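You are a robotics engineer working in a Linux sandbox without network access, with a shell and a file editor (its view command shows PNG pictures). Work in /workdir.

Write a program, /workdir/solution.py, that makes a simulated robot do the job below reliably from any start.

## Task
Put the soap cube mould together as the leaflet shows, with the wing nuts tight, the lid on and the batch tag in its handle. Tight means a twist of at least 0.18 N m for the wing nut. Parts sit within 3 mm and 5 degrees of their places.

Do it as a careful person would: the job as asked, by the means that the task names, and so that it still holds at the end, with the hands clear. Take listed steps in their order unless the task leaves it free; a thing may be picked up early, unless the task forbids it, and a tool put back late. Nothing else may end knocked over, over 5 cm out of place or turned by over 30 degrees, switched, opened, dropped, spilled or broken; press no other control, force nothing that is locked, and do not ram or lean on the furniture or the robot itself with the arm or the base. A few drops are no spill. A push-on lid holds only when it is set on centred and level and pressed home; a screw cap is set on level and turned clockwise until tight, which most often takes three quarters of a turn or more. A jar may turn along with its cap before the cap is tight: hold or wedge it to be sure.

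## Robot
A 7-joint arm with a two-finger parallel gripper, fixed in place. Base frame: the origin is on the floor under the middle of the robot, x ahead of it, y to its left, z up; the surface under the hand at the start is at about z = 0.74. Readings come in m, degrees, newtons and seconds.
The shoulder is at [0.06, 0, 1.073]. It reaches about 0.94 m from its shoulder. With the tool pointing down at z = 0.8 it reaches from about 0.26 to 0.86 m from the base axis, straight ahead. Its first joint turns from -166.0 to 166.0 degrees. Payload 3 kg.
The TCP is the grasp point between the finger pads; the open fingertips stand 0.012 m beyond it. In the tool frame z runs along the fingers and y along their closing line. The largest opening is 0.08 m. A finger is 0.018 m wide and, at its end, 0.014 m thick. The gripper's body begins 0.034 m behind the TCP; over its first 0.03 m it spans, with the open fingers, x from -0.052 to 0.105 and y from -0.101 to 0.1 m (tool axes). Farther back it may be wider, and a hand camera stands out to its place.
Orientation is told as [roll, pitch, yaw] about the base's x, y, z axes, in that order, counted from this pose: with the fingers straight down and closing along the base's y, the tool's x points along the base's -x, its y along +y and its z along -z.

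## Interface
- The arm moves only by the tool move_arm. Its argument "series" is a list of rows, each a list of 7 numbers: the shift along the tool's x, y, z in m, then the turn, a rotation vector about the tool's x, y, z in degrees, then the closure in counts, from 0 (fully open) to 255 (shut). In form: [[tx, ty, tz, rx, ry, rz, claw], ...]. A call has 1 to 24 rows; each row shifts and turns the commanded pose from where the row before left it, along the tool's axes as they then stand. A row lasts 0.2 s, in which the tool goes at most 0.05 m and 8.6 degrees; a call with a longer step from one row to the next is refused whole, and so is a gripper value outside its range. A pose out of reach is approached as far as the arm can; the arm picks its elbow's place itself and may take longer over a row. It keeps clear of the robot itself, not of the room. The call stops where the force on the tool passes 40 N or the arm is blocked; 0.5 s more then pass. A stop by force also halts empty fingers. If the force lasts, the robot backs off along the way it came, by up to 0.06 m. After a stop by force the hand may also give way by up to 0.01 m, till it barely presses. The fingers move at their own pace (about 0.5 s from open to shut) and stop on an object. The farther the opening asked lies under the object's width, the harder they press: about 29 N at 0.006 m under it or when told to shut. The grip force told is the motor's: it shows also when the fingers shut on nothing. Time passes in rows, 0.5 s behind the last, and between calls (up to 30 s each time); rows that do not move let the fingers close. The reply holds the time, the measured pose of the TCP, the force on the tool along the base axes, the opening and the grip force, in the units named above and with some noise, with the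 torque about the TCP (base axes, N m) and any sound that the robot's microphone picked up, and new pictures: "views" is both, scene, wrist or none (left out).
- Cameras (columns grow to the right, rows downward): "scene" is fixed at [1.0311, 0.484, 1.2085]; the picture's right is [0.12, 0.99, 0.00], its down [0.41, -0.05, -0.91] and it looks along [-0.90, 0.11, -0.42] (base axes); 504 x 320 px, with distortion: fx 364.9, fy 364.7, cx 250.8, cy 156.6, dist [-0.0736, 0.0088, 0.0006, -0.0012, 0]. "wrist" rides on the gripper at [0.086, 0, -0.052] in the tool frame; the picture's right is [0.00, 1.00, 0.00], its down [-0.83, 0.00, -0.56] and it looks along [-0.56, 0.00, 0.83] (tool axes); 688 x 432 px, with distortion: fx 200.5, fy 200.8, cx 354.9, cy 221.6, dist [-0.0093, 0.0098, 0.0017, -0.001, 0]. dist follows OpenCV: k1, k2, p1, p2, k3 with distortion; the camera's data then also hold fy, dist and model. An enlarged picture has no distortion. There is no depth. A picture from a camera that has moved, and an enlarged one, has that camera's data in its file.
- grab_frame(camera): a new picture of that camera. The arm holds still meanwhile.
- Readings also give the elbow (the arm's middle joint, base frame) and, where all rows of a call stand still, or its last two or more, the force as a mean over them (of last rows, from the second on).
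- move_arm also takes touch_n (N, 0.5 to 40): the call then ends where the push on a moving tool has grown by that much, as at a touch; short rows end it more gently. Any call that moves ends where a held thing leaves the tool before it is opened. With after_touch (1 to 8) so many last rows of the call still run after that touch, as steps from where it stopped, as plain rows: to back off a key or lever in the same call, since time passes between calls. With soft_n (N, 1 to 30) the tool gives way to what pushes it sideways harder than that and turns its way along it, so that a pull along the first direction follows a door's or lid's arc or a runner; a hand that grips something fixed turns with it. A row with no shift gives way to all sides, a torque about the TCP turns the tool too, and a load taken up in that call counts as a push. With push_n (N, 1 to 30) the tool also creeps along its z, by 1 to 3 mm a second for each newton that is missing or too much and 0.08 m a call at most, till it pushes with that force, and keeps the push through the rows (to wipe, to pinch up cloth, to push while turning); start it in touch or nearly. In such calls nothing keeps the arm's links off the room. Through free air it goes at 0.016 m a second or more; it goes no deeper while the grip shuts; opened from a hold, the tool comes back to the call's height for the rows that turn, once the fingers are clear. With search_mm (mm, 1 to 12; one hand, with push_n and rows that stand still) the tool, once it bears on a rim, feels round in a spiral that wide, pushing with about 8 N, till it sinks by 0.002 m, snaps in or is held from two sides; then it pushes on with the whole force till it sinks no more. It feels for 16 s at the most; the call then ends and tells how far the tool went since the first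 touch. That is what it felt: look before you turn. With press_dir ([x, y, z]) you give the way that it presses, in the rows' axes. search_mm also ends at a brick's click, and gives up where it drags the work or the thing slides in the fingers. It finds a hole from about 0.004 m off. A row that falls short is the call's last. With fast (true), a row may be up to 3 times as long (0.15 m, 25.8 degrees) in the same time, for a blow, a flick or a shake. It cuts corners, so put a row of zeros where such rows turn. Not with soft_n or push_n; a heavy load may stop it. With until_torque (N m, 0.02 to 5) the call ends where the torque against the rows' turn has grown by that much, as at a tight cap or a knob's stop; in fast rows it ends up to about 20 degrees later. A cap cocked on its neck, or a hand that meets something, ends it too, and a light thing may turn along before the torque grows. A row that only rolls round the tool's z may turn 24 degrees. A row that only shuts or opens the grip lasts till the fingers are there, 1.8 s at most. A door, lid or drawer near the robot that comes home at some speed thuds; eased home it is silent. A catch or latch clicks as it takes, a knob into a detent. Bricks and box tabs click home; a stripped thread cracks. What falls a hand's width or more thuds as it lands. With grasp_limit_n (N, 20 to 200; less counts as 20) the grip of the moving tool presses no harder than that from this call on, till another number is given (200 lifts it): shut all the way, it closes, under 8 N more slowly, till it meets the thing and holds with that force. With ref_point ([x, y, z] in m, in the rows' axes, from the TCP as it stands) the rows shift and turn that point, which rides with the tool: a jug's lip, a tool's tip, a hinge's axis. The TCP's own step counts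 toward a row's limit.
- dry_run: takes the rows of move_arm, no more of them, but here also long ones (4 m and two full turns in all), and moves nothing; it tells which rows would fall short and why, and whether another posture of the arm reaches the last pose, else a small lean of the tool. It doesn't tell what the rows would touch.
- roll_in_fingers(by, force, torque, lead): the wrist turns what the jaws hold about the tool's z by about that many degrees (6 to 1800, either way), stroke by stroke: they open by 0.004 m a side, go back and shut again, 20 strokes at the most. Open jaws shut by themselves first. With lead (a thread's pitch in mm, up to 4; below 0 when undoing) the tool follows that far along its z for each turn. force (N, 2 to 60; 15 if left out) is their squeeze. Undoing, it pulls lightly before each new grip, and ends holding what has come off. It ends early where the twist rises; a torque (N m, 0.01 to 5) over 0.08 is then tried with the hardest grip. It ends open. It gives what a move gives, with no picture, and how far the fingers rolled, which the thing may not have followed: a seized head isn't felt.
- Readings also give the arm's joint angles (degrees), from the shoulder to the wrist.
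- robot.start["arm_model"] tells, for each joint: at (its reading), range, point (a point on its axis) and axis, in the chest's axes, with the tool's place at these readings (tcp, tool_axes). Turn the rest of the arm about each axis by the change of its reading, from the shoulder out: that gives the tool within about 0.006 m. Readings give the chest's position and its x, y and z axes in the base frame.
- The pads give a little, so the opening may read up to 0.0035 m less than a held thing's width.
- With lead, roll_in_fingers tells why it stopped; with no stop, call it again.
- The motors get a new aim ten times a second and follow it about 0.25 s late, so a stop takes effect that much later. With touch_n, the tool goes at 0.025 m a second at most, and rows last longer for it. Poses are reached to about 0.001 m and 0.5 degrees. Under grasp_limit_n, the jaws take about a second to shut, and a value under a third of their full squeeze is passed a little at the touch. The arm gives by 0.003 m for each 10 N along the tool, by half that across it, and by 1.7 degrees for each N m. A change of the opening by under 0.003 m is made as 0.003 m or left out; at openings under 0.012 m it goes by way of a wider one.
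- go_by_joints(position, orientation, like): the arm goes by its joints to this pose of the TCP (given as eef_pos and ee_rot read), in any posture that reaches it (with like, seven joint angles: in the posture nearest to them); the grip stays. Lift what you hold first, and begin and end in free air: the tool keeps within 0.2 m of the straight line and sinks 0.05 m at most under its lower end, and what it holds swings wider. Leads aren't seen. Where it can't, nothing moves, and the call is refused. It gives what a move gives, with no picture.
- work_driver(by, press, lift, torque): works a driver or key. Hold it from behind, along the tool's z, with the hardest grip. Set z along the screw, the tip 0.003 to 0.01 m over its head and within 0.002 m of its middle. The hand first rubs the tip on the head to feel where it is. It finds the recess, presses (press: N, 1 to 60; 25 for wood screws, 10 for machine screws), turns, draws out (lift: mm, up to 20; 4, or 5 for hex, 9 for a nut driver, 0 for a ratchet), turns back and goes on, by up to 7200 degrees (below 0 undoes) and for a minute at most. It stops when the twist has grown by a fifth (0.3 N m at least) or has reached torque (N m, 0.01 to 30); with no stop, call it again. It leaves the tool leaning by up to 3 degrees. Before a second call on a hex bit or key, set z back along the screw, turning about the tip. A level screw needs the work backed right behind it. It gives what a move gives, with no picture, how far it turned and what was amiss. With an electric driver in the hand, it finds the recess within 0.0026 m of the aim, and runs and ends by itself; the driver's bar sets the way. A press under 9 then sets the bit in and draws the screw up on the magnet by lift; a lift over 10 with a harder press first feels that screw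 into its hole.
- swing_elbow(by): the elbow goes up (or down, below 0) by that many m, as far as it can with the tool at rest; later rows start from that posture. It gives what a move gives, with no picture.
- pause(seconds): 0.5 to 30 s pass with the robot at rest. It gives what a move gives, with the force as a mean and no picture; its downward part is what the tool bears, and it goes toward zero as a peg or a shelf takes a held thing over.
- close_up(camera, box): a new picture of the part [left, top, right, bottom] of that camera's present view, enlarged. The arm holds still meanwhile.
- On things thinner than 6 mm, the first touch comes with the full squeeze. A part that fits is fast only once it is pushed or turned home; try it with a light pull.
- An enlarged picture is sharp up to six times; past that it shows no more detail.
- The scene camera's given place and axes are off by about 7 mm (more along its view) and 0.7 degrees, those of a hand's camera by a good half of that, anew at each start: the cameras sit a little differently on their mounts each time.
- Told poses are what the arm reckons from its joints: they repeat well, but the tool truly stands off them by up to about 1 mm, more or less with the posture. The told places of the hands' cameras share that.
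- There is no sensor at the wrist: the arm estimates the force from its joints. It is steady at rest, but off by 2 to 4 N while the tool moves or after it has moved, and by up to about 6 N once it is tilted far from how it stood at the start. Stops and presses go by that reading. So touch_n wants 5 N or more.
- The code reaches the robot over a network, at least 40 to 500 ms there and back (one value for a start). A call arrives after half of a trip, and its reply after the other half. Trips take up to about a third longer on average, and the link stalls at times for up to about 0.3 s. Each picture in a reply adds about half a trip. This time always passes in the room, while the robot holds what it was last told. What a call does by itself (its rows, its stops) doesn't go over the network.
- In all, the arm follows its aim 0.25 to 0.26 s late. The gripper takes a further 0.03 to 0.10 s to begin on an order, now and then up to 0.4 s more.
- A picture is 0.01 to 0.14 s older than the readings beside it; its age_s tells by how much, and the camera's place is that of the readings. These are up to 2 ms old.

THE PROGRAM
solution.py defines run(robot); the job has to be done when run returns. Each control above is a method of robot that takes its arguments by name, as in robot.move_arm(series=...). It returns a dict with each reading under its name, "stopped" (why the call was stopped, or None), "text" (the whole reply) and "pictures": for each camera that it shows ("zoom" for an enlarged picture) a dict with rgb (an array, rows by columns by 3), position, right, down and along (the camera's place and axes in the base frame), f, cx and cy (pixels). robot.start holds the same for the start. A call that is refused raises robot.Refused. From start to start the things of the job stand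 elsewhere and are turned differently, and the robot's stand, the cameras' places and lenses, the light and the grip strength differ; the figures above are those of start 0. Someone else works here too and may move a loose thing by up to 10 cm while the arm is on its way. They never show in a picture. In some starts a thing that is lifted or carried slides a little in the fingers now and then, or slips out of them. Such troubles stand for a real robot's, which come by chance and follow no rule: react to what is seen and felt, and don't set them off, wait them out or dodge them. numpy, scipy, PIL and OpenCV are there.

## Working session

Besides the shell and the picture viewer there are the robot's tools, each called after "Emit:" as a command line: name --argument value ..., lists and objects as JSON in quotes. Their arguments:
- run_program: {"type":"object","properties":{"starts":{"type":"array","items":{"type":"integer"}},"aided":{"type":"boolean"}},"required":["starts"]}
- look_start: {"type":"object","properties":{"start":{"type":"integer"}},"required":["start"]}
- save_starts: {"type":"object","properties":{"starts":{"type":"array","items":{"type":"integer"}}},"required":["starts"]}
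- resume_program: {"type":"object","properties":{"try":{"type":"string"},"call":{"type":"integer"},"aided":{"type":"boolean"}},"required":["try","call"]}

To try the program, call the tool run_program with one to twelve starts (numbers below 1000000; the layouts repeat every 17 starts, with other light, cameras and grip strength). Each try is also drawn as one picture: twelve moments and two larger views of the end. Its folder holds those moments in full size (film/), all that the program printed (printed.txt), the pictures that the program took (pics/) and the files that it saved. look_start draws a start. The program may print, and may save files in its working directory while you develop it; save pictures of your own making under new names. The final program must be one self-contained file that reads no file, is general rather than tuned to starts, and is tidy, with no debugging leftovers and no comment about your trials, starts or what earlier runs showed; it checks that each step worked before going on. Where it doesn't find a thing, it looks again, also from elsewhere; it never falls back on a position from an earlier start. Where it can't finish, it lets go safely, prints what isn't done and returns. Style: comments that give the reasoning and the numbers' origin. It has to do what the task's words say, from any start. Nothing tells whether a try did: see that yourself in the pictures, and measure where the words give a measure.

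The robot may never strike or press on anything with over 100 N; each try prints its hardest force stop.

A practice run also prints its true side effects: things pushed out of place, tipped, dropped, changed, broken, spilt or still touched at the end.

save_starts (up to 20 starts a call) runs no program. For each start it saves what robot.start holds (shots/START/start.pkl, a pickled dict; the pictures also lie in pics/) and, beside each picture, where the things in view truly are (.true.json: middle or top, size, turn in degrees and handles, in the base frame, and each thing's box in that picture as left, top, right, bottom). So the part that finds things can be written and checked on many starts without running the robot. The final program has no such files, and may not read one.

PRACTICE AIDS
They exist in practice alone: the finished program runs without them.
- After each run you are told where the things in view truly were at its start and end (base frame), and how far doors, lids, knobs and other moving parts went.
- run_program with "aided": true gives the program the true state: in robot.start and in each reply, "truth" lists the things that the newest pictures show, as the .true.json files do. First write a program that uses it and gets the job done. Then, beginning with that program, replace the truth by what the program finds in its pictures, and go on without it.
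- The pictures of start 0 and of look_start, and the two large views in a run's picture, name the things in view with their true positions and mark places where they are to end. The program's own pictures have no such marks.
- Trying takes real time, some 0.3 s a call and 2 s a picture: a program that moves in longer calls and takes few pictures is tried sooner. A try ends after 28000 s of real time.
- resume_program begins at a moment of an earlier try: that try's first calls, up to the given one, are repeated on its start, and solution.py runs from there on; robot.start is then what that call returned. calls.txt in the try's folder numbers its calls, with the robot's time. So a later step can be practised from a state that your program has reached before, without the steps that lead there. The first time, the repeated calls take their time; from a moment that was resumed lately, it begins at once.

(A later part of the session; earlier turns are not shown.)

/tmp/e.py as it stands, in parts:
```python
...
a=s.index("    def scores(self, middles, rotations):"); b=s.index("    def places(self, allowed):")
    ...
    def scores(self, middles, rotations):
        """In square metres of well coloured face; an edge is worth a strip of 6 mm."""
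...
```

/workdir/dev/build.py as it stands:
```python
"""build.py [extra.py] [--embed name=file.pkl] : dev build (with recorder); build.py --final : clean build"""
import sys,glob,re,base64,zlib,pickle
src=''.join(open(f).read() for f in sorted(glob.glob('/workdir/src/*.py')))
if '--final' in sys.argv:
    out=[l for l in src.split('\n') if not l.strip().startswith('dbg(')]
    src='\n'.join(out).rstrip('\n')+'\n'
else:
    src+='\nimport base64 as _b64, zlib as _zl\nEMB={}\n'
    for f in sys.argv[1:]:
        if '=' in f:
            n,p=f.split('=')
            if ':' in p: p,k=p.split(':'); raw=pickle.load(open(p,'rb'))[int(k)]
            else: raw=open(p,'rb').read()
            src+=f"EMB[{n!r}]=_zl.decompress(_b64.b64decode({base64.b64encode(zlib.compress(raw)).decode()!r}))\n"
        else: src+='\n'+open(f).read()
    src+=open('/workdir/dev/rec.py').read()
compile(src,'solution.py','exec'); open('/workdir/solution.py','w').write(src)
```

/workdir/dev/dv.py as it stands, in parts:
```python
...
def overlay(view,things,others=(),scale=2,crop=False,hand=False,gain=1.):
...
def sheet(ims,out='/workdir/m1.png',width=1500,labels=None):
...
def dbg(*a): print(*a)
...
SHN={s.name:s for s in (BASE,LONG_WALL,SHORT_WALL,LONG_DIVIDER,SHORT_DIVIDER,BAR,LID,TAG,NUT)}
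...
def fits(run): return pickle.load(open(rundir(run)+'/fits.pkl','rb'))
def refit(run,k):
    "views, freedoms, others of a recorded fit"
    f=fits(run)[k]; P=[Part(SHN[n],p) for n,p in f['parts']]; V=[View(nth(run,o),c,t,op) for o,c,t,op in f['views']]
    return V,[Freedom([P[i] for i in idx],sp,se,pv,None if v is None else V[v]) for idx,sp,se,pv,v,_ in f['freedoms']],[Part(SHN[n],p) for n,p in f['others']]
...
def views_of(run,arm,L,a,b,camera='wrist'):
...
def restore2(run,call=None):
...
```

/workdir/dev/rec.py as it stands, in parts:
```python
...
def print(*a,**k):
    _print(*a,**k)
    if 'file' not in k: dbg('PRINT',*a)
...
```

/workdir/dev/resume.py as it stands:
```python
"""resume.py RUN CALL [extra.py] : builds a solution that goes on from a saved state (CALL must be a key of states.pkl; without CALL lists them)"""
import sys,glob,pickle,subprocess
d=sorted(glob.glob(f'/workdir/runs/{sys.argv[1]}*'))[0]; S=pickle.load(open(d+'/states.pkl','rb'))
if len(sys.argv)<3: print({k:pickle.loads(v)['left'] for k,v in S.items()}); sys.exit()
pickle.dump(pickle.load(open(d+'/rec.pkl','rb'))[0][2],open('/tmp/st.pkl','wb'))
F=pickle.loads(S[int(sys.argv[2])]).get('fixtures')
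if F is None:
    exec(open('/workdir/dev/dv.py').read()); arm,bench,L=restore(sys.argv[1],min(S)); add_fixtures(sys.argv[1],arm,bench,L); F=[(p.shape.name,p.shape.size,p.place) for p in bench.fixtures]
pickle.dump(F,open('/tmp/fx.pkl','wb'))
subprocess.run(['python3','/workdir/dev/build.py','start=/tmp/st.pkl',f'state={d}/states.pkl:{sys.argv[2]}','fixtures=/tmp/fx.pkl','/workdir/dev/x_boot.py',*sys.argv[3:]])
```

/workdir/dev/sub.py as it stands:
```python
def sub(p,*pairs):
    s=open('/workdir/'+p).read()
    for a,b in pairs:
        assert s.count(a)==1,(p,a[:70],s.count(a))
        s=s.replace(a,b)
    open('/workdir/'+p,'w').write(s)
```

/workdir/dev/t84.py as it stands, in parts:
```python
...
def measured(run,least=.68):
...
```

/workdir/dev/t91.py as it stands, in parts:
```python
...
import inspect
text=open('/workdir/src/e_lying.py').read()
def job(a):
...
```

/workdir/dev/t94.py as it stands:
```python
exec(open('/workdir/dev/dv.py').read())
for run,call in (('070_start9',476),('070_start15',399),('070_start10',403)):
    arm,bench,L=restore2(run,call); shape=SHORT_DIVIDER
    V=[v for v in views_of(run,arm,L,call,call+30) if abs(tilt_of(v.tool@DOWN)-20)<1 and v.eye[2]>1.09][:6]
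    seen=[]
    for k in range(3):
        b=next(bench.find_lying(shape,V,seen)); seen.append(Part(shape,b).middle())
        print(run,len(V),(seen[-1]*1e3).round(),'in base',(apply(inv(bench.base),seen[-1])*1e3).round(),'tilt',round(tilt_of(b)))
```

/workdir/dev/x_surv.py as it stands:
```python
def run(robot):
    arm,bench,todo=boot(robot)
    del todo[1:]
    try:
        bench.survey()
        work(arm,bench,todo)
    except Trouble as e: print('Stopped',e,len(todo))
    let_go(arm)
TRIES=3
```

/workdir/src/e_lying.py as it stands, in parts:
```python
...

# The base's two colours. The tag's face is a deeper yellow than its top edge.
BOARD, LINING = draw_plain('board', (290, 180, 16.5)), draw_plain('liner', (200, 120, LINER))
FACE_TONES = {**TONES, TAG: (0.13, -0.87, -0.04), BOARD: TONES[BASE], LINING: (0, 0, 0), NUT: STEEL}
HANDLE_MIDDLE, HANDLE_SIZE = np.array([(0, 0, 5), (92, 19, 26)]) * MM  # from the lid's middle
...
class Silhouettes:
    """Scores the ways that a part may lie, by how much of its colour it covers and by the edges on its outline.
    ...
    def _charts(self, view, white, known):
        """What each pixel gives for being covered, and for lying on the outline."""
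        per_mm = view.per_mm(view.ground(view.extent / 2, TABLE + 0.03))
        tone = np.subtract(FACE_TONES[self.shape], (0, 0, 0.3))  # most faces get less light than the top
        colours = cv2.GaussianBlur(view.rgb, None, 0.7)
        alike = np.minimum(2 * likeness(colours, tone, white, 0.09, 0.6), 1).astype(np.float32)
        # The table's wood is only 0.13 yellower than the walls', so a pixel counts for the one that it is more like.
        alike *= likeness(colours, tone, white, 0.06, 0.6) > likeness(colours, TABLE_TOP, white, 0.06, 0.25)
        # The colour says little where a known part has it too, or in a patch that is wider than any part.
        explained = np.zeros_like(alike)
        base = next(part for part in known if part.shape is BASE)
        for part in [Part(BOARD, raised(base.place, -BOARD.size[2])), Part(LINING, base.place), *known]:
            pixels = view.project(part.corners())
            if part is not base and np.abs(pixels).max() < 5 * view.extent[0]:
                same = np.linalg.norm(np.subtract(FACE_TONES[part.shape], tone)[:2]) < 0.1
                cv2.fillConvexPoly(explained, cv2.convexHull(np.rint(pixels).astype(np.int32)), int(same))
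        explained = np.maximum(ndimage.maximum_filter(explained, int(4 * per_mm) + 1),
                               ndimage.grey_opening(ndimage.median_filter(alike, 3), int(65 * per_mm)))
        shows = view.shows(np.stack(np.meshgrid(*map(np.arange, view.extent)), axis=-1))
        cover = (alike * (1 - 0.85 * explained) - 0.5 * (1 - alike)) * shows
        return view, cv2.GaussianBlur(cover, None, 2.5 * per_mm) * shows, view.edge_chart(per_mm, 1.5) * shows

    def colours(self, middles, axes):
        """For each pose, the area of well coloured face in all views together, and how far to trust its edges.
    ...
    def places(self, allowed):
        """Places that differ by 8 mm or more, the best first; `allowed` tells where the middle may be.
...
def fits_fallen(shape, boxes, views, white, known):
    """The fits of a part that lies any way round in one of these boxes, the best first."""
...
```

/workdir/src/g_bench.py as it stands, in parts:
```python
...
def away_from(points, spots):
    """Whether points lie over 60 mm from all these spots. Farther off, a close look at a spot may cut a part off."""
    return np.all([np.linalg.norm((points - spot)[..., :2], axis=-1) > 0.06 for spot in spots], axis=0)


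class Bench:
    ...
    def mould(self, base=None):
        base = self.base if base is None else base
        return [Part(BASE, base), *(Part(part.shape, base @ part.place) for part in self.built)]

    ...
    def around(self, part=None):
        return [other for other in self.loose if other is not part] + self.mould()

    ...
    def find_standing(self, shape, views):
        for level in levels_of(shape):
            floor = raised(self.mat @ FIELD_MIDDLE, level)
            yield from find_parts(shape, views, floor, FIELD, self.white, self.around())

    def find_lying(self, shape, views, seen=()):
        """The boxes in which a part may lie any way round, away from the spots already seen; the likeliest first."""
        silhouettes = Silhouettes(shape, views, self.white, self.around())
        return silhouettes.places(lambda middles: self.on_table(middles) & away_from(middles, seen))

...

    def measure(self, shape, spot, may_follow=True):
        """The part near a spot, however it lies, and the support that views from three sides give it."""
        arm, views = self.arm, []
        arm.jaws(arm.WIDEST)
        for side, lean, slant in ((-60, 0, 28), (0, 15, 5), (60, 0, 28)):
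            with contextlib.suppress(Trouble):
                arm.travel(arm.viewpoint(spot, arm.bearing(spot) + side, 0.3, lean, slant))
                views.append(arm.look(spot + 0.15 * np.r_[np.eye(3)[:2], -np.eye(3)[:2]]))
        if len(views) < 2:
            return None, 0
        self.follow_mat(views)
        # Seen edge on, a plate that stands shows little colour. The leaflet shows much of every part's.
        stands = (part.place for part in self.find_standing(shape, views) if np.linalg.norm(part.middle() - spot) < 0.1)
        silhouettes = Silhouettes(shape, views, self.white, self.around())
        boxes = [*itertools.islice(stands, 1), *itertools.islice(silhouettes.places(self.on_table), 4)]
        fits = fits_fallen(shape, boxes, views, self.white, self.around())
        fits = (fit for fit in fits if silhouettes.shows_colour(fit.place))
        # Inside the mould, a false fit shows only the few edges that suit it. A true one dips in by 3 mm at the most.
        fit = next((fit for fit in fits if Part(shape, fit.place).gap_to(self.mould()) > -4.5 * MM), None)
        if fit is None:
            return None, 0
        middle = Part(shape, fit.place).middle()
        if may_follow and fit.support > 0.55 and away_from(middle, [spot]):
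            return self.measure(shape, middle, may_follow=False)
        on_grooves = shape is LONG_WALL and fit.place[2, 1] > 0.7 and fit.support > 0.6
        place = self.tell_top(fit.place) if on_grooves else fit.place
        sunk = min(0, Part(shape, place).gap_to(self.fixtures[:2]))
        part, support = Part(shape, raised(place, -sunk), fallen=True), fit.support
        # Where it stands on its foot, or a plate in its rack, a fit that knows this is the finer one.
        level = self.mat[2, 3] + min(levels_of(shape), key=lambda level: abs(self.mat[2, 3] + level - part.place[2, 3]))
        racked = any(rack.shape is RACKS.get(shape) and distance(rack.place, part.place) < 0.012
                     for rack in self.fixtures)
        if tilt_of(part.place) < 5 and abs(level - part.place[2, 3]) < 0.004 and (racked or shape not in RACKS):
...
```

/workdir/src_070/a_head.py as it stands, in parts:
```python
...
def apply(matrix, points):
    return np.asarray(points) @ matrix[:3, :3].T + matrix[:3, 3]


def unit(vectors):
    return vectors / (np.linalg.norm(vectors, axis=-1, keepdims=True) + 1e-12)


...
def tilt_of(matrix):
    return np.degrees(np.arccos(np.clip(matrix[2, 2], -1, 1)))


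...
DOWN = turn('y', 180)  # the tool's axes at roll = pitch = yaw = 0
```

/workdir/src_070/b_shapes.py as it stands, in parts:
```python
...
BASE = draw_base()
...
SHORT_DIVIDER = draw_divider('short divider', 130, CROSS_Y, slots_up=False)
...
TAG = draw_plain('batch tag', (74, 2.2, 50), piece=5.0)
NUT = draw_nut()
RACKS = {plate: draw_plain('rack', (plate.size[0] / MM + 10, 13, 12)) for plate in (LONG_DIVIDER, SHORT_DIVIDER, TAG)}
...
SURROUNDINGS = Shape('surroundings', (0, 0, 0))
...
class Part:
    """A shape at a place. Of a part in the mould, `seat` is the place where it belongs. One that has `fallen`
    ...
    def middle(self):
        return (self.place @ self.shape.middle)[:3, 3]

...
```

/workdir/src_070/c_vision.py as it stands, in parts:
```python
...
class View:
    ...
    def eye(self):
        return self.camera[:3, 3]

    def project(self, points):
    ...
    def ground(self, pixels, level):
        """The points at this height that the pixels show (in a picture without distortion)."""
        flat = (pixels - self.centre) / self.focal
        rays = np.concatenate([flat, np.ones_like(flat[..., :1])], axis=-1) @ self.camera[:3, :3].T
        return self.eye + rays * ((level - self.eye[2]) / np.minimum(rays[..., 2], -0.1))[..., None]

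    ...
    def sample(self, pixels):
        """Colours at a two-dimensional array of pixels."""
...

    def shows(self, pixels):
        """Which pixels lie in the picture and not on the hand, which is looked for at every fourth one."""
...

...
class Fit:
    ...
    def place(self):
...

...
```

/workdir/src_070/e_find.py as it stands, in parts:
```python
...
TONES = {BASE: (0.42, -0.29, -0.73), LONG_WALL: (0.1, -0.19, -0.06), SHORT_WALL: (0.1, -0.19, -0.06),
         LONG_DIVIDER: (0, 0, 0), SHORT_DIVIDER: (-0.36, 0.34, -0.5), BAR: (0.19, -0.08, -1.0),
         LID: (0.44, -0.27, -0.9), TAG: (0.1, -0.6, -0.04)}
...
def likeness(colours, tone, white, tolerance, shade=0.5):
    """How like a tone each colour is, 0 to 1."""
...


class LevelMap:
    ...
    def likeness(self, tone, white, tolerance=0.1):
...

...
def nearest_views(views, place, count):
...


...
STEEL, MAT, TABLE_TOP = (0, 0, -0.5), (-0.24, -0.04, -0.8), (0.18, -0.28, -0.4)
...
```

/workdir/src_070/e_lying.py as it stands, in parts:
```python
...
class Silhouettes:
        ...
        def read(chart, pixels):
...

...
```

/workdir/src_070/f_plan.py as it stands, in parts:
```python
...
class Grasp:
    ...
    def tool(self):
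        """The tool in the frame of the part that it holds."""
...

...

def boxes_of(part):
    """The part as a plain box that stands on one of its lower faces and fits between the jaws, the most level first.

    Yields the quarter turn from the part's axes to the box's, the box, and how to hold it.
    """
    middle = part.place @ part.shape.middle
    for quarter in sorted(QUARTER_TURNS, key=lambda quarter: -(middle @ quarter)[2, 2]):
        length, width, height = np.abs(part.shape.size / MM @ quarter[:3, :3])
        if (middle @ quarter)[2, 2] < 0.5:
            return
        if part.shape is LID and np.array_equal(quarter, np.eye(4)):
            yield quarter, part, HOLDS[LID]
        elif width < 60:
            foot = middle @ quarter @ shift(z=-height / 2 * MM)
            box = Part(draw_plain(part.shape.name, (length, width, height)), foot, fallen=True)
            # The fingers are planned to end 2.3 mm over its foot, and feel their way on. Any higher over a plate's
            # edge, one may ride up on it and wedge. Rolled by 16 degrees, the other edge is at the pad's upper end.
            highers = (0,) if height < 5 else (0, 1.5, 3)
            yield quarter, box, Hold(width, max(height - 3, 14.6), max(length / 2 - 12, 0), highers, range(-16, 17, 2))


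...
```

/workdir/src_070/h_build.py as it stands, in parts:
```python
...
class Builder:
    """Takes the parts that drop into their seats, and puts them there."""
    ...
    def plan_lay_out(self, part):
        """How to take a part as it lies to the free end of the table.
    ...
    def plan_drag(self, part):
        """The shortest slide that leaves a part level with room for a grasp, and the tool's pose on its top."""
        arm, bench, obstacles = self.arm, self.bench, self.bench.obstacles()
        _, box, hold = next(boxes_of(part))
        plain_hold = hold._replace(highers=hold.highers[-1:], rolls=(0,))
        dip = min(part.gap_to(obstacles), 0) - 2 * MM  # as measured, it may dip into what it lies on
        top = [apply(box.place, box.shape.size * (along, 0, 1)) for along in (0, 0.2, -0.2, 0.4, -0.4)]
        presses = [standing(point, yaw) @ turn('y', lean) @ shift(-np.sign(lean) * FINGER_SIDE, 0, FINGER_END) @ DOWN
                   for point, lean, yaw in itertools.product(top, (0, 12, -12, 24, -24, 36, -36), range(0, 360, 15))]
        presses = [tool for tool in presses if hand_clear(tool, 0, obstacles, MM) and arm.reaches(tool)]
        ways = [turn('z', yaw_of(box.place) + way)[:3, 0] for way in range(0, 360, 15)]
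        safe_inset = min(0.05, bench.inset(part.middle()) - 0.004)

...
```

View /workdir/m1.png

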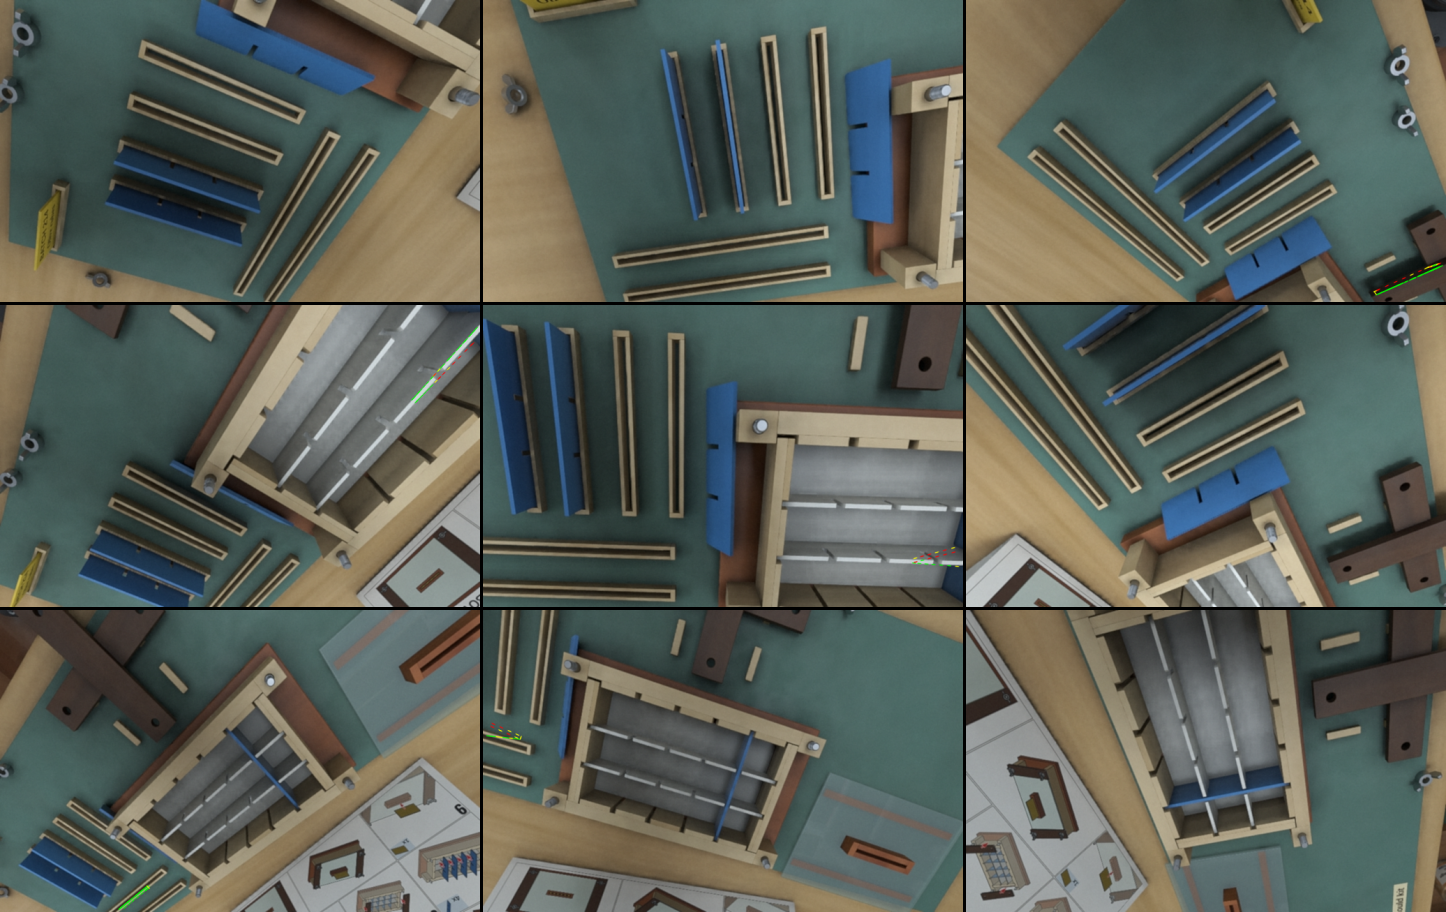

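```bash
cd /workdir && cat > dev/t97.py <<'EOF'
exec(open('/workdir/dev/dv.py').read())
run='073_start9'; F=fits(run); _n=nth; nth=lambda r,k:_n(r,k+1)
arm,bench,L=restore2('070_start9',476)
ims=[]
shape=SHORT_DIVIDER
true=[f for f in F if f['call']==179 and f['parts'][0][0]=='short divider' and len(f['parts'])==1]
true=min(true,key=lambda f:np.linalg.norm(Part(shape,f['parts'][0][1]).middle()-(.493,.469,.772))-f['support']*.05)['parts'][0][1]
for call in (85,):
    ks=[k for k,f in enumerate(F) if f['call']==call and f['parts'][0][0]=='short divider' and len(f['parts'])==1]
    V,fr,oth=refit(run,ks[-1])
    S=Silhouettes(shape,V,bench.white,oth)
    m=true@shape.middle
    print('true',S.scores(m[None,:3,3],Rotation.from_matrix(m[None,:3,:3]))*1e3,S.colours(m[:3,3],m[:3,:3].T))
    for v,c,e in S.charts:
        im=np.dstack([np.clip((c+.5)*170,0,255)]*3); k=480/im.shape[1]; ims.append(cv2.resize(im,None,fx=k,fy=k,interpolation=cv2.INTER_AREA))
        print(v.sample(v.project(m[None,None,:3,3])), (c>.1).mean())
    for v,c,e in S.charts:
        im=overlay(v,[Part(shape,true)],oth,scale=1); k=480/im.shape[1]; ims.append(cv2.resize(im,None,fx=k,fy=k,interpolation=cv2.INTER_AREA))
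print(bench.white,FACE_TONES[shape])
sheet(ims)
EOF
timeout 570 python3 dev/t97.py; grep -n "def likeness" -B12 -A14 src/*.py | cut -d- -f3- | cut -c1-150
```

```text
true [0.68] (np.float64(-0.002363242801870892), np.float64(0.49788066617874627))
[[[ 55.32  83.48 110.28]]] 0.005125812342231055
[[[ 40.82  79.3  122.87]]] 0.001087598689510715
[[[ 53.86 100.79 152.77]]] 6.377893549599871e-05
[177.31 183.81 183.89] (-0.36, 0.34, -0.5)
# ------------------------------------------------------------------------------ finding the things

# The colours of faces that point up, against the white of the base's liner, as the logarithms of
# red / green, blue / green and green. Light and shade change the first two by about 0.04 only.
TONES = {BASE: (0.42, -0.29, -0.73), LONG_WALL: (0.1, -0.19, -0.06), SHORT_WALL: (0.1, -0.19, -0.06),
         LONG_DIVIDER: (0, 0, 0), SHORT_DIVIDER: (-0.36, 0.34, -0.5), BAR: (0.19, -0.08, -1.0),
         LID: (0.44, -0.27, -0.9), TAG: (0.1, -0.6, -0.04)}
# The height of each part's top face, and a line along it that has the part's colour: (half length, y), all in mm.
TOP_FACES = {BASE: (0, 100, 75), LONG_WALL: (50, 110, 0), SHORT_WALL: (50, 60, 0), LONG_DIVIDER: (44, 100, 0),
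             SHORT_DIVIDER: (44, 60, 0), BAR: (10, 55, 0), LID: (LID_HEIGHT, 42, 6), TAG: (50, 34, 0)}


src/e_find.py:15:def likeness(colours, tone, white, tolerance, shade=0.5):
    """How like a tone each colour is, 0 to 1."""
    red, green, blue = np.moveaxis(np.log((np.array(colours) + 2) / white), -1, 0)
    off_hue = ((red - green - tone[0]) ** 2 + (blue - green - tone[1]) ** 2) / tolerance ** 2
    return np.exp(-0.5 * (off_hue + ((green - tone[2]) / shade) ** 2))


class LevelMap:
    """Views laid onto one level plane. What lies in that plane falls on the same spot in all of them."""
    PITCH = 2 * MM

    def __init__(self, views, frame, half_size):
        if not views:
            raise Trouble('the arm got to no place to look from')
        self.corner = frame @ shift(*np.negative(half_size))

            pixels = view.project(self.points)
            colours = view.sample(pixels)
            # The sixth power leaves each spot to the two or three views that are nearest to it.
            weights.append(view.shows(pixels) / np.sum((self.points - view.eye) ** 2, axis=-1) ** 3)
            # An edge is kept as its doubled direction, which is the same for dark to light and light to dark.
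            down, across = np.gradient(colours, axis=(0, 1))
            doubled = np.sum((across + 1j * down) ** 2, axis=-1) / (np.linalg.norm(colours, axis=-1) + 40) ** 2
            edges.append(doubled / (np.abs(doubled) + 0.04 ** 2))
            self.colours.append(colours)
        self.weights = np.array(weights) / (np.sum(weights, axis=0) + 1e-9)
        self.edges = np.sum(self.weights * edges, axis=0)

src/e_find.py:46:    def likeness(self, tone, white, tolerance=0.1):
        return np.sum(self.weights * likeness(self.colours, tone, white, tolerance), axis=0).astype(np.float32)

    def largest_patch(self, chart):
        patches, _ = ndimage.label(ndimage.uniform_filter(chart, 5) > 0.4)
        if not patches.any():
            raise Trouble('the table was not seen')
        return self.points[patches == 1 + np.argmax(np.bincount(patches.ravel())[1:])]

    def outside(self, chart):
        """How far each spot lies outside the outline of the largest patch of a colour."""
        outline = ConvexHull(self.largest_patch(chart)[:, :2]).equations
        return np.max(self.points[..., :2] @ outline[:, :2].T + outline[:, 2], axis=-1)

    def mean_over(self, chart, points, values):
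```

View /workdir/m1.png

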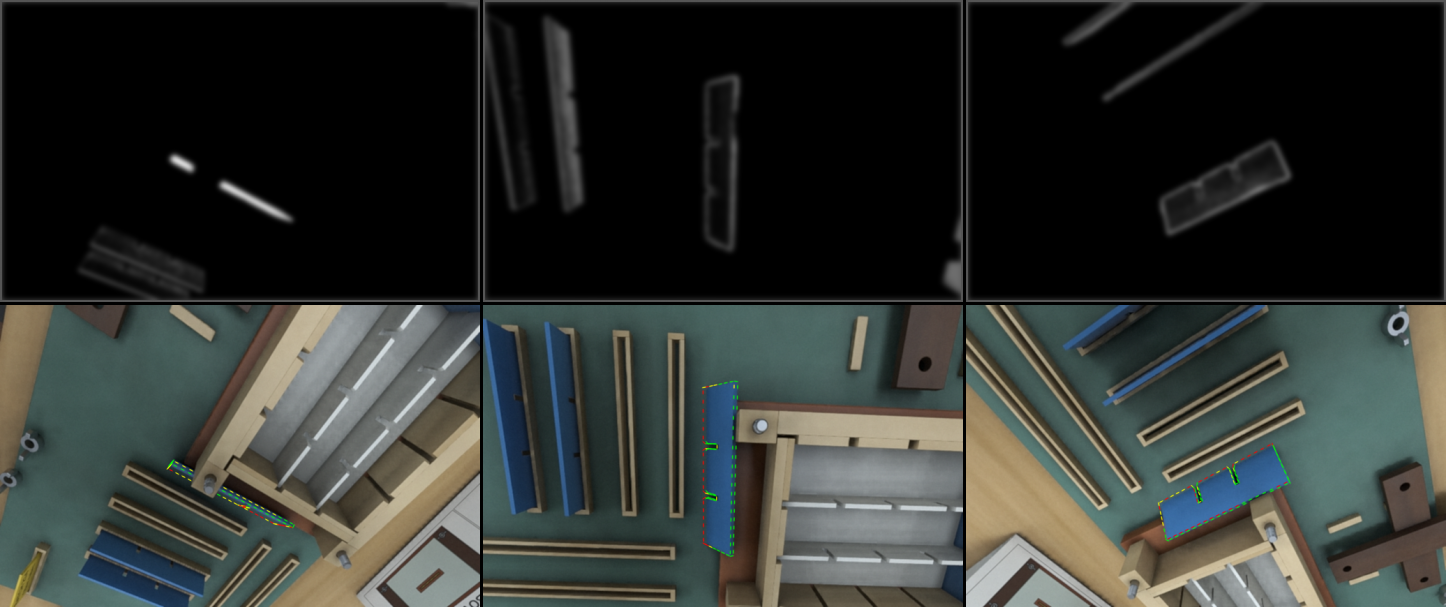

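```bash
cd /workdir && cat > dev/t98.py <<'EOF'
import sys
src=open('/workdir/dev/t84.py').read().split("if __name__")[0]
exec(src)
def tones(run,call,part):
    arm,bench,L=restore2(run,call); shape=part.shape
    V=views_of(run,arm,L,call-25,call)[-3:]
    S=Silhouettes(shape,V[:0],bench.white,bench.mould()); m=part.place@shape.middle; out=[]
    for v in V:
        N=S.normals@m[:3,:3].T; a=np.maximum(N@unit(v.eye-m[:3,3]),0)
        faces=np.argmax(np.abs(S.normals),1); big=max(range(3),key=lambda f:a[faces==f].sum())
        px=v.project(apply(m,S.points)); ok=(faces==big)&(a>0)&v.shows(px)
        if a[ok].sum()<.0012: continue
        c=np.log((v.sample(px[ok][None])[0]+2)/bench.white); c=np.median(np.c_[c[:,0]-c[:,1],c[:,2]-c[:,1],c[:,1]],0)
        out.append((shape.name,run,c,unit(N[ok][0])[2]))
    return out
def job(run):
    out=[]
    for call,part in measured(run,.75):
        if part.shape is SHORT_DIVIDER and 18<min(tilt_of(part.place),180-tilt_of(part.place))<32: continue
        out+=tones(run,call,part)
    return out
if __name__=='__main__':
    from multiprocessing import Pool
    runs=[os.path.basename(d) for d in sorted(glob.glob('/workdir/runs/070*')+glob.glob('/workdir/runs/069*')) if 'measured' in open(d+'/dbg.txt').read()]
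    with Pool(2) as p: R=sum(p.map(job,runs),[])
    for n in SHN:
        rr=[r for r in R if r[0]==n]
        if not rr: continue
        print(n,FACE_TONES[SHN[n]],'median',np.median([r[2] for r in rr],0),'10-90',np.percentile([r[2] for r in rr],[10,90],axis=0).T.ravel(),len(rr))
        if n=='short divider':
            for run in sorted({r[1] for r in rr}): print('   ',run,*[f'{r[2]}{r[3]:.1f}' for r in rr if r[1]==run][:4])
EOF
timeout 570 python3 dev/t98.py
```

```text
long wall (0.1, -0.19, -0.06) median [ 0.11 -0.2  -0.16] 10-90 [ 0.09  0.13 -0.23 -0.17 -0.35 -0.  ] 54
short wall (0.1, -0.19, -0.06) median [ 0.11 -0.2  -0.37] 10-90 [ 0.06  0.13 -0.23 -0.17 -1.16 -0.11] 21
long divider (0, 0, 0) median [ 0.01 -0.   -0.49] 10-90 [ 0.01  0.02 -0.    0.   -0.5  -0.47] 2
short divider (-0.36, 0.34, -0.5) median [-0.46  0.38 -0.84] 10-90 [-0.5  -0.4   0.25  0.41 -1.44 -0.47] 47
    069_start167 [-0.4   0.24 -1.44]0.0 [-0.45  0.38 -1.2 ]0.0
    069_start169 [-0.47  0.27 -1.28]-0.0 [-0.47  0.39 -1.09]0.0
    070_start0 [-0.44  0.25 -1.41]0.0 [-0.46  0.38 -1.19]0.0
    070_start1 [-0.44  0.26 -1.52]0.0 [-0.44  0.38 -1.19]0.0
    070_start11 [-0.38  0.28 -1.39]-0.0 [-0.45  0.36 -0.83]0.0
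    070_start13 [-0.47  0.3  -1.23]0.0 [-0.44  0.35 -0.79]0.0
    070_start15 [-0.52  0.35 -1.03]0.0 [-0.43  0.32 -1.06]0.0
    070_start3 [-0.41  0.25 -1.31]0.0 [-0.48  0.39 -1.16]0.0
    070_start4 [-0.46  0.4  -0.73]1.0 [-0.44  0.4  -0.56]1.0 [-0.48  0.41 -0.49]1.0 [-0.35  0.35 -1.56]-0.2
    070_start5 [-0.47  0.28 -1.17]-0.0 [-0.43  0.36 -1.03]0.0
    070_start8 [-0.43  0.26 -1.49]0.0 [-0.47  0.4  -1.11]0.0
clamp bar (0.19, -0.08, -1.0) median [ 0.21 -0.11 -1.19] 10-90 [ 0.19  0.24 -0.14 -0.09 -1.4  -0.99] 18
lid (0.44, -0.27, -0.9) median [ 0.47 -0.31 -1.01] 10-90 [ 0.44  0.47 -0.33 -0.27 -1.02 -0.9 ] 3
batch tag (0.13, -0.87, -0.04) median [ 0.13 -0.91 -0.07] 10-90 [ 0.12  0.15 -0.96 -0.87 -0.3   0.03] 43
```

```bash
cd /workdir && cat > /tmp/e.py <<'EOF'
exec(open('/workdir/dev/sub.py').read())
sub('src/e_lying.py',
("# The base's two colours. The tag's face is a deeper yellow than its top edge.","# The base's two colours. A thin plate's face has a deeper colour than its top edge, which blurs into the ground."),
("FACE_TONES = {**TONES, TAG: (0.13, -0.87, -0.04), BOARD: TONES[BASE], LINING: (0, 0, 0), NUT: STEEL}",
 "FACE_TONES = {**TONES, TAG: (0.13, -0.9, -0.04), SHORT_DIVIDER: (-0.48, 0.37, -0.6), BOARD: TONES[BASE],\n              LINING: (0, 0, 0), NUT: STEEL}"),
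("""        alike = np.minimum(2 * likeness(colours, tone, white, 0.09, 0.6), 1).astype(np.float32)
""","""        tolerance = max(0.09, 0.18 * np.linalg.norm(tone[:2]))  # cameras differ in how deep they show a colour
        alike = np.minimum(2 * likeness(colours, tone, white, tolerance, 0.6), 1).astype(np.float32)
"""))
sub('src/g_bench.py',
("""        # Seen edge on, a plate that stands shows little colour. The leaflet shows much of every part's.
        stands = (part.place for part in self.find_standing(shape, views) if np.linalg.norm(part.middle() - spot) < 0.1)
        silhouettes = Silhouettes(shape, views, self.white, self.around())
        boxes = [*itertools.islice(stands, 1), *itertools.islice(silhouettes.places(self.on_table), 4)]
        fits = fits_fallen(shape, boxes, views, self.white, self.around())
""","""        # Seen edge on, a plate that stands shows little colour. The leaflet shows much of every part's.
        stands = (part.place for part in self.find_standing(shape, views) if np.linalg.norm(part.middle() - spot) < 0.1)
        silhouettes = Silhouettes(shape, views, self.white, self.around())
        boxes = [*itertools.islice(stands, 1), *itertools.islice(silhouettes.places(self.on_table), 4)]
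        fits = fits_fallen(shape, boxes, views, self.white, self.around())
"""),
("""        if may_follow and fit.support > 0.55 and away_from(middle, [spot]):
            return self.measure(shape, middle, may_follow=False)
""","""        if away_from(middle, [spot]):
            # What lies half out of view is only believed after a look at its own middle.
            return self.measure(shape, middle, follow - 1) if follow and fit.support > 0.55 else (None, 0)
"""),
("def measure(self, shape, spot, may_follow=True):","def measure(self, shape, spot, follow=2):"))
EOF
python3 /tmp/e.py && grep -n "may_follow" src/*.py dev/*.py | head; timeout 570 python3 dev/t96.py | awk '/box/ || c++%6<2'; python3 dev/t94.py; timeout 500 python3 dev/t93.py | awk '$(NF-1)>5'
```

```text
[array([555., 365., 772.]), array([585., 335., 773.]), array([369., 643., 792.])]
25 box [492. 469. 772.] tilt 151 [7.07]
25 box [497. 460. 783.] tilt 106 [5.84]
25 box [488. 473. 765.] tilt 127 [5.82]
   fit [492. 470. 770.] tilt 28 0.78 merit 126.9 301 True -0.6
   fit [488. 474. 764.] tilt 49 0.56 merit 49.8 244 True -4.8
[array([556., 365., 772.]), array([585., 335., 773.]), array([369., 643., 792.])]
85 box [492. 469. 770.] tilt 149 [5.68]
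[array([557., 364., 772.]), array([586., 335., 773.]), array([369., 643., 792.])]
95 box [546. 360. 798.] tilt 112 [1.82]
95 box [552. 363. 796.] tilt 117 [1.82]
95 box [547. 379. 810.] tilt 112 [1.78]
95 box [484. 477. 791.] tilt 136 [1.75]
   fit [550. 378. 806.] tilt 111 0.96 merit 58.8 98 True 55.7
   fit [548. 359. 796.] tilt 113 0.97 merit 53.7 88 True 55.7
070_start9 6 [493. 469. 772.] in base [148. -35.   2.] tilt 146
070_start9 6 [555. 364. 776.] in base [267. -65.   7.] tilt 174
070_start9 6 [485. 407. 850.] in base [187. -84.  80.] tilt 147
070_start15 6 [233. 623. 801.] in base [125.  -6.  32.] tilt 123
070_start15 6 [415. 565. 775.] in base [307. -65.   6.] tilt 173
070_start15 6 [173. 614. 792.] in base [ 66. -16.  23.] tilt 11
070_start10 6 [289. 750. 798.] in base [134.  29.  28.] tilt 87
070_start10 6 [348. 762. 764.] in base [193.  40.  -6.] tilt 153
070_start10 6 [230. 736. 826.] in base [75. 15. 56.] tilt 149
070_start16 136 long wall      old 32 (2) new 84 (0)
070_start16 364 long wall      old 106 (0) new 74 (2)
070_start4 247 short wall     old 6 (2) new 14 (0)
070_start4 318 short divider  old 4 (3) new 46 (0)
070_start4 358 short divider  old 9 (0) new 10 (0)
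070_start4 587 short divider  old 98 (0) new 99 (0)
070_start9 125 long wall      old 12 (2) new 12 (2)
```

```bash
cd /workdir && cat > /tmp/e.py <<'EOF'
exec(open('/workdir/dev/sub.py').read())
sub('src/f_plan.py',
("def boxes_of(part):","def boxes_of(part, steepest=60):"),
("        if (middle @ quarter)[2, 2] < 0.5:","        if tilt_of(middle @ quarter) > steepest:"))
sub('src/h_build.py',
("""        _, box, hold = next(boxes_of(part))
""","""        # A thin plate ends on a face, even if it leans steeply now.
        _, box, hold = min(boxes_of(part, 78), key=lambda entry: part.shape in RACKS and entry[1].shape.size[2])
"""))
EOF
python3 /tmp/e.py; cat > dev/t99.py <<'EOF'
exec(open('/workdir/dev/dv.py').read())
shape=SHORT_DIVIDER
for run,call in (('070_start9',476),('070_start15',399),('070_start10',403)):
    arm,bench,L=restore2(run,call); arm.surroundings=[Part(SURROUNDINGS,bench.mat)]
    V=[v for v in views_of(run,arm,L,call,call+30) if abs(tilt_of(v.tool@DOWN)-20)<1 and v.eye[2]>1.09][:6]
    b=next(bench.find_lying(shape,V)); f=fits_fallen(shape,[b],nearest_views(V,b,3),bench.white,bench.around())[0]
    part=Part(shape,f.place,fallen=True); print(run,(part.middle()*1e3).round(),round(tilt_of(f.place)),f.support)
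    B=Builder(arm,bench); t=time.time()
    print(' lay',B.plan_lay_out(part) is not None,round(time.time()-t)); t=time.time()
    print(' drag',B.plan_drag(part) is not None,round(time.time()-t))
EOF
timeout 500 python3 dev/t99.py; grep -n "def tilt_of" -A3 src/a_head.py
```

```text
070_start9 [493. 469. 771.] 28 0.7959478636831752
 lay False 71
===== drag short divider by [  1.45 -51.98   0.  ] lean 35.99999999999997 yaw -59.99999999999999 at [ 0.18 13.75  9.98]
 drag True 6
070_start15 [232. 623. 799.] 57 0.7467154481603812
===== lay out short divider on face True stays True grasp -21 4 0 14.6 yaw 63
 lay True 0
===== drag short divider by [87.99 -0.96  0.  ] lean 0.0 yaw 0.0 at [-7.08  6.76 10.44]
 drag True 5
070_start10 [288. 751. 797.] 90 0.7523548156355112
===== lay out short divider on face True stays True grasp 21 -12 10 14.6 yaw -3
 lay True 2
===== drag short divider by [119.99  -1.46   0.  ] lean 11.999999999999988 yaw -150.0 at [-5.8   3.41 16.87]
 drag True 4
78:def tilt_of(matrix):
79-    return np.degrees(np.arccos(np.clip(matrix[2, 2], -1, 1)))
80-
81-
```

```bash
cd /workdir && python3 dev/resume.py 070_start9 476 dev/x_surv.py
```

```text
(no output)
```

Emit:
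resume_program --try "070_start9" --call 476

```text
start 9: the program ran to its end; ended at 1438 s after 219 calls; force stops 0; side effects: none; picture: runs/074_start9/film.png
truly, at the start (base frame, m): cube mould base middle [0.411, 0.601, 0.793], turned -45.0 degrees; long mould wall middle [0.139, 0.724, 0.774], turned -45.0 degrees; short mould wall middle [0.617, 0.304, 0.774], turned -135.0 degrees; long divider middle [0.677, 0.449, 0.771], turned -45.0 degrees; clamp bar middle [0.316, 0.505, 0.762], turned 45.0 degrees; long mould wall middle [0.1, 0.685, 0.774], turned 135.0 degrees; short mould wall middle [0.649, 0.272, 0.774], turned 45.0 degrees; long divider middle [0.647, 0.419, 0.771], turned -45.0 degrees; clamp bar middle [0.272, 0.461, 0.762], turned 45.0 degrees; short divider middle [0.496, 0.424, 0.771], turned 45.0 degrees; short divider middle [0.525, 0.395, 0.771], turned 45.0 degrees; short divider middle [0.554, 0.366, 0.771], turned 45.0 degrees; short divider middle [0.583, 0.337, 0.771], turned 45.0 degrees; mould lid middle [0.237, 0.827, 0.767], turned -47.0 degrees; batch tag middle [0.546, 0.212, 0.774], turned -45.0 degrees; wing nut middle [0.165, 0.527, 0.758], turned -106.0 degrees
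truly, at the end (base frame, m): cube mould base middle [0.41, 0.602, 0.793], turned -45.0 degrees; long mould wall middle [0.46, 0.65, 0.794], turned -45.0 degrees; short mould wall middle [0.485, 0.527, 0.794], turned -136.0 degrees; long divider middle [0.396, 0.588, 0.791], turned -45.0 degrees; clamp bar middle [0.279, 0.466, 0.772], turned -45.0 degrees; long mould wall middle [0.36, 0.553, 0.794], turned 134.0 degrees; short mould wall middle [0.335, 0.677, 0.794], turned 44.0 degrees; long divider middle [0.425, 0.617, 0.791], turned -45.0 degrees; clamp bar middle [0.272, 0.461, 0.762], turned 45.0 degrees; short divider middle [0.367, 0.645, 0.791], turned 44.0 degrees; short divider middle [0.396, 0.617, 0.791], turned -136.0 degrees; short divider middle [0.554, 0.366, 0.771], turned 45.0 degrees; short divider middle [0.583, 0.337, 0.771], turned 45.0 degrees; mould lid middle [0.237, 0.827, 0.767], turned -47.0 degrees; batch tag middle [0.546, 0.212, 0.774], turned -45.0 degrees; wing nut middle [0.165, 0.527, 0.758], turned -106.0 degrees
the arm found no way to a pose; looking again
real s 585 cpu 236
```

```bash
cd /workdir; cut -c1-200 runs/074_start9/dbg.txt | grep -v "  mat \|mould again\|  mould " | head -50
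```

```text
[35|90]   measured short divider near [491.24 470.57 769.51] at [492.25 469.73 770.73] tilt 28.14 yaw -133.42 fallen True 0.82
[35|90] survey 5 views, missing ['wing nut']
[35|90] ===== drag short divider by [ 15.98 -53.67   0.  ] lean 24.0 yaw -45.0 at [26.1  14.89  7.  ]
[39|90]    stopped: stopped in row 23: the force on the tool changed by as much as was ask [ 0.7  0.2 -0.3] [-0.16 -0.04  0.25] 0.0
[39|90]   on top [  4.56   0.5  -10.7   -0.04   0.1    0.09] [ 0.7  0.2 -0.3]
[40|90]   dragged [  2.28 -37.18 -14.17] [-7.2 15.7  6.7]
[52|121]   measured short divider near [508.23 416.06 770.73] at [500.37 462.9  763.29] tilt 58.05 yaw 44.97 fallen True 0.76
[52|121] ===== drag short divider by [-127.34 -127.21    0.  ] lean 36.0 yaw -60.0 at [ 0.1   8.4  15.93]
[57|121]    stopped: stopped in row 1: the force on the tool changed by as much as was aske [1.6 0.4 2.3] [0.02 0.09 0.24] 0.0
[57|121]   on top [-1.51  0.09  0.24  0.16  0.2  -0.08] [1.6 0.4 2.3]
[59|121]   dragged [-130.39 -113.49  -15.58] [ 6.3  5.1 14.4]
[81|174]   measured short divider near [452.07 423.65 764.29] at [452.34 423.38 764.42] tilt 54.73 yaw 38.68 fallen True 0.86
[81|174] ===== drag short divider by [-62.45 -49.99   0.  ] lean 24.0 yaw 90.0 at [ 2.19 10.9  13.69]
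[85|174]    stopped: stopped in row 24: the force on the tool changed by as much as was ask [ 0.9 -1.5  2.1] [-0.05 -0.08  0.16] 0.0
[85|174]   on top [-0.15  0.08 -4.02 -0.12 -0.1  -0.27] [ 0.9 -1.5  2.1]
[86|174]   dragged [-61.28 -43.2   -7.46] [4.6 3.4 6.8]
[98|205]   measured short divider near [389.88 373.39 764.42] at [419.88 394.53 763.91] tilt 88.34 yaw -141.8 fallen True 0.88
[98|205] ===== lay out short divider on face True stays True grasp 0 0 0 14.6 yaw 38
[104|205]   at ground [ 0.25 -0.27  4.12  0.16  0.21 -0.09] [ 1.7 -0.7 -0.7]
[107|205]   lifted 43.0 [ 1.1 -1.4 -0.2] [-0.02  0.07  0.04]
[111|205]    stopped: stopped in row 21: the force on the tool changed by as much as was ask [ 0.1 -0.2  1.4] [-0.01 -0.13  0.  ] 43.0
[111|205]   set down [ 0.36 -0.57 15.15 -0.2   0.1   0.04] [ 0.1 -0.2  1.4] 43.0
[114|205]    stopped: stopped in row 4: the force on the tool changed by as much as was aske [ 0.3 -0.8  0.3] [ 0.1  -0.18 -0.02] 55.0
[116|205]   pinched 43.0 [ 1.1  0.2 -0.6] 752.5
[130|238]   measured short divider near [602.95  81.75 752.75] at [580.58  60.18 743.46] tilt 88.58 yaw 134.64 fallen True 0.83
[130|238] ===== short divider grasp 0 0 0 42.0 yaw 135 way 180.0 fallen t 1244.2
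[137|238]   lifted 2.2 [ 1.8 -0.1  0.7] [-0.04 -0.28  0.33]
[140|238] PRINT the arm found no way to a pose; looking again
[154|250]   in seat [-0.12 -0.09 10.41  0.06 -0.56 -0.44] 0.53
[182|289]   measured short divider near [576.51 386.86 771.87] at [555.18 364.53 772.74] tilt 0.0 yaw -134.94 fallen False 0.88
[192|322]   measured short divider near [581.92  62.2  746.81] at [581.37  61.26 743.49] tilt 88.0 yaw -45.34 fallen True 0.81
[192|322] survey 6 views, missing ['wing nut']
[192|322] ===== short divider grasp 0 0 0 42.0 yaw -45 way 0.0 fallen t 1377.3
[199|322]   lifted 2.2 [3.8 0.3 0. ] [-0.11 -0.32  0.24]
[210|326]   down  [0. 0. 0.] [-0.2   0.25 41.67  0.13 -0.05 -0.13] [ 0.9  0.3 -0.1] lowest -28.2
[215|328]   down  [0. 0. 0.] [ 0.26  0.2  -0.1   0.19  0.12 -0.21] [0.6 0.9 3.8] lowest -28.0
[219|330]   in seat [-0.27  0.59 -0.19 -0.11  0.38 -0.46] 0.9
[219|330] PRINT real s 585 cpu 236
```

```bash
cd /workdir && rm -rf src_075 && cp -r src src_075 && python3 dev/build.py --final && python3 dev/lint.py solution.py; wc solution.py; grep -n "dbg\|mmdeg\|_tb\|save_state\|open(" solution.py | head; cp solution.py solution_075.py; df -h /workdir | tail -1; du -sh runs
```

```text
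UNDEFINED move speed
  2603  17868 141859 solution.py
/dev/vda        252G  5.1G   77G   7% /
3.6G	runs
```

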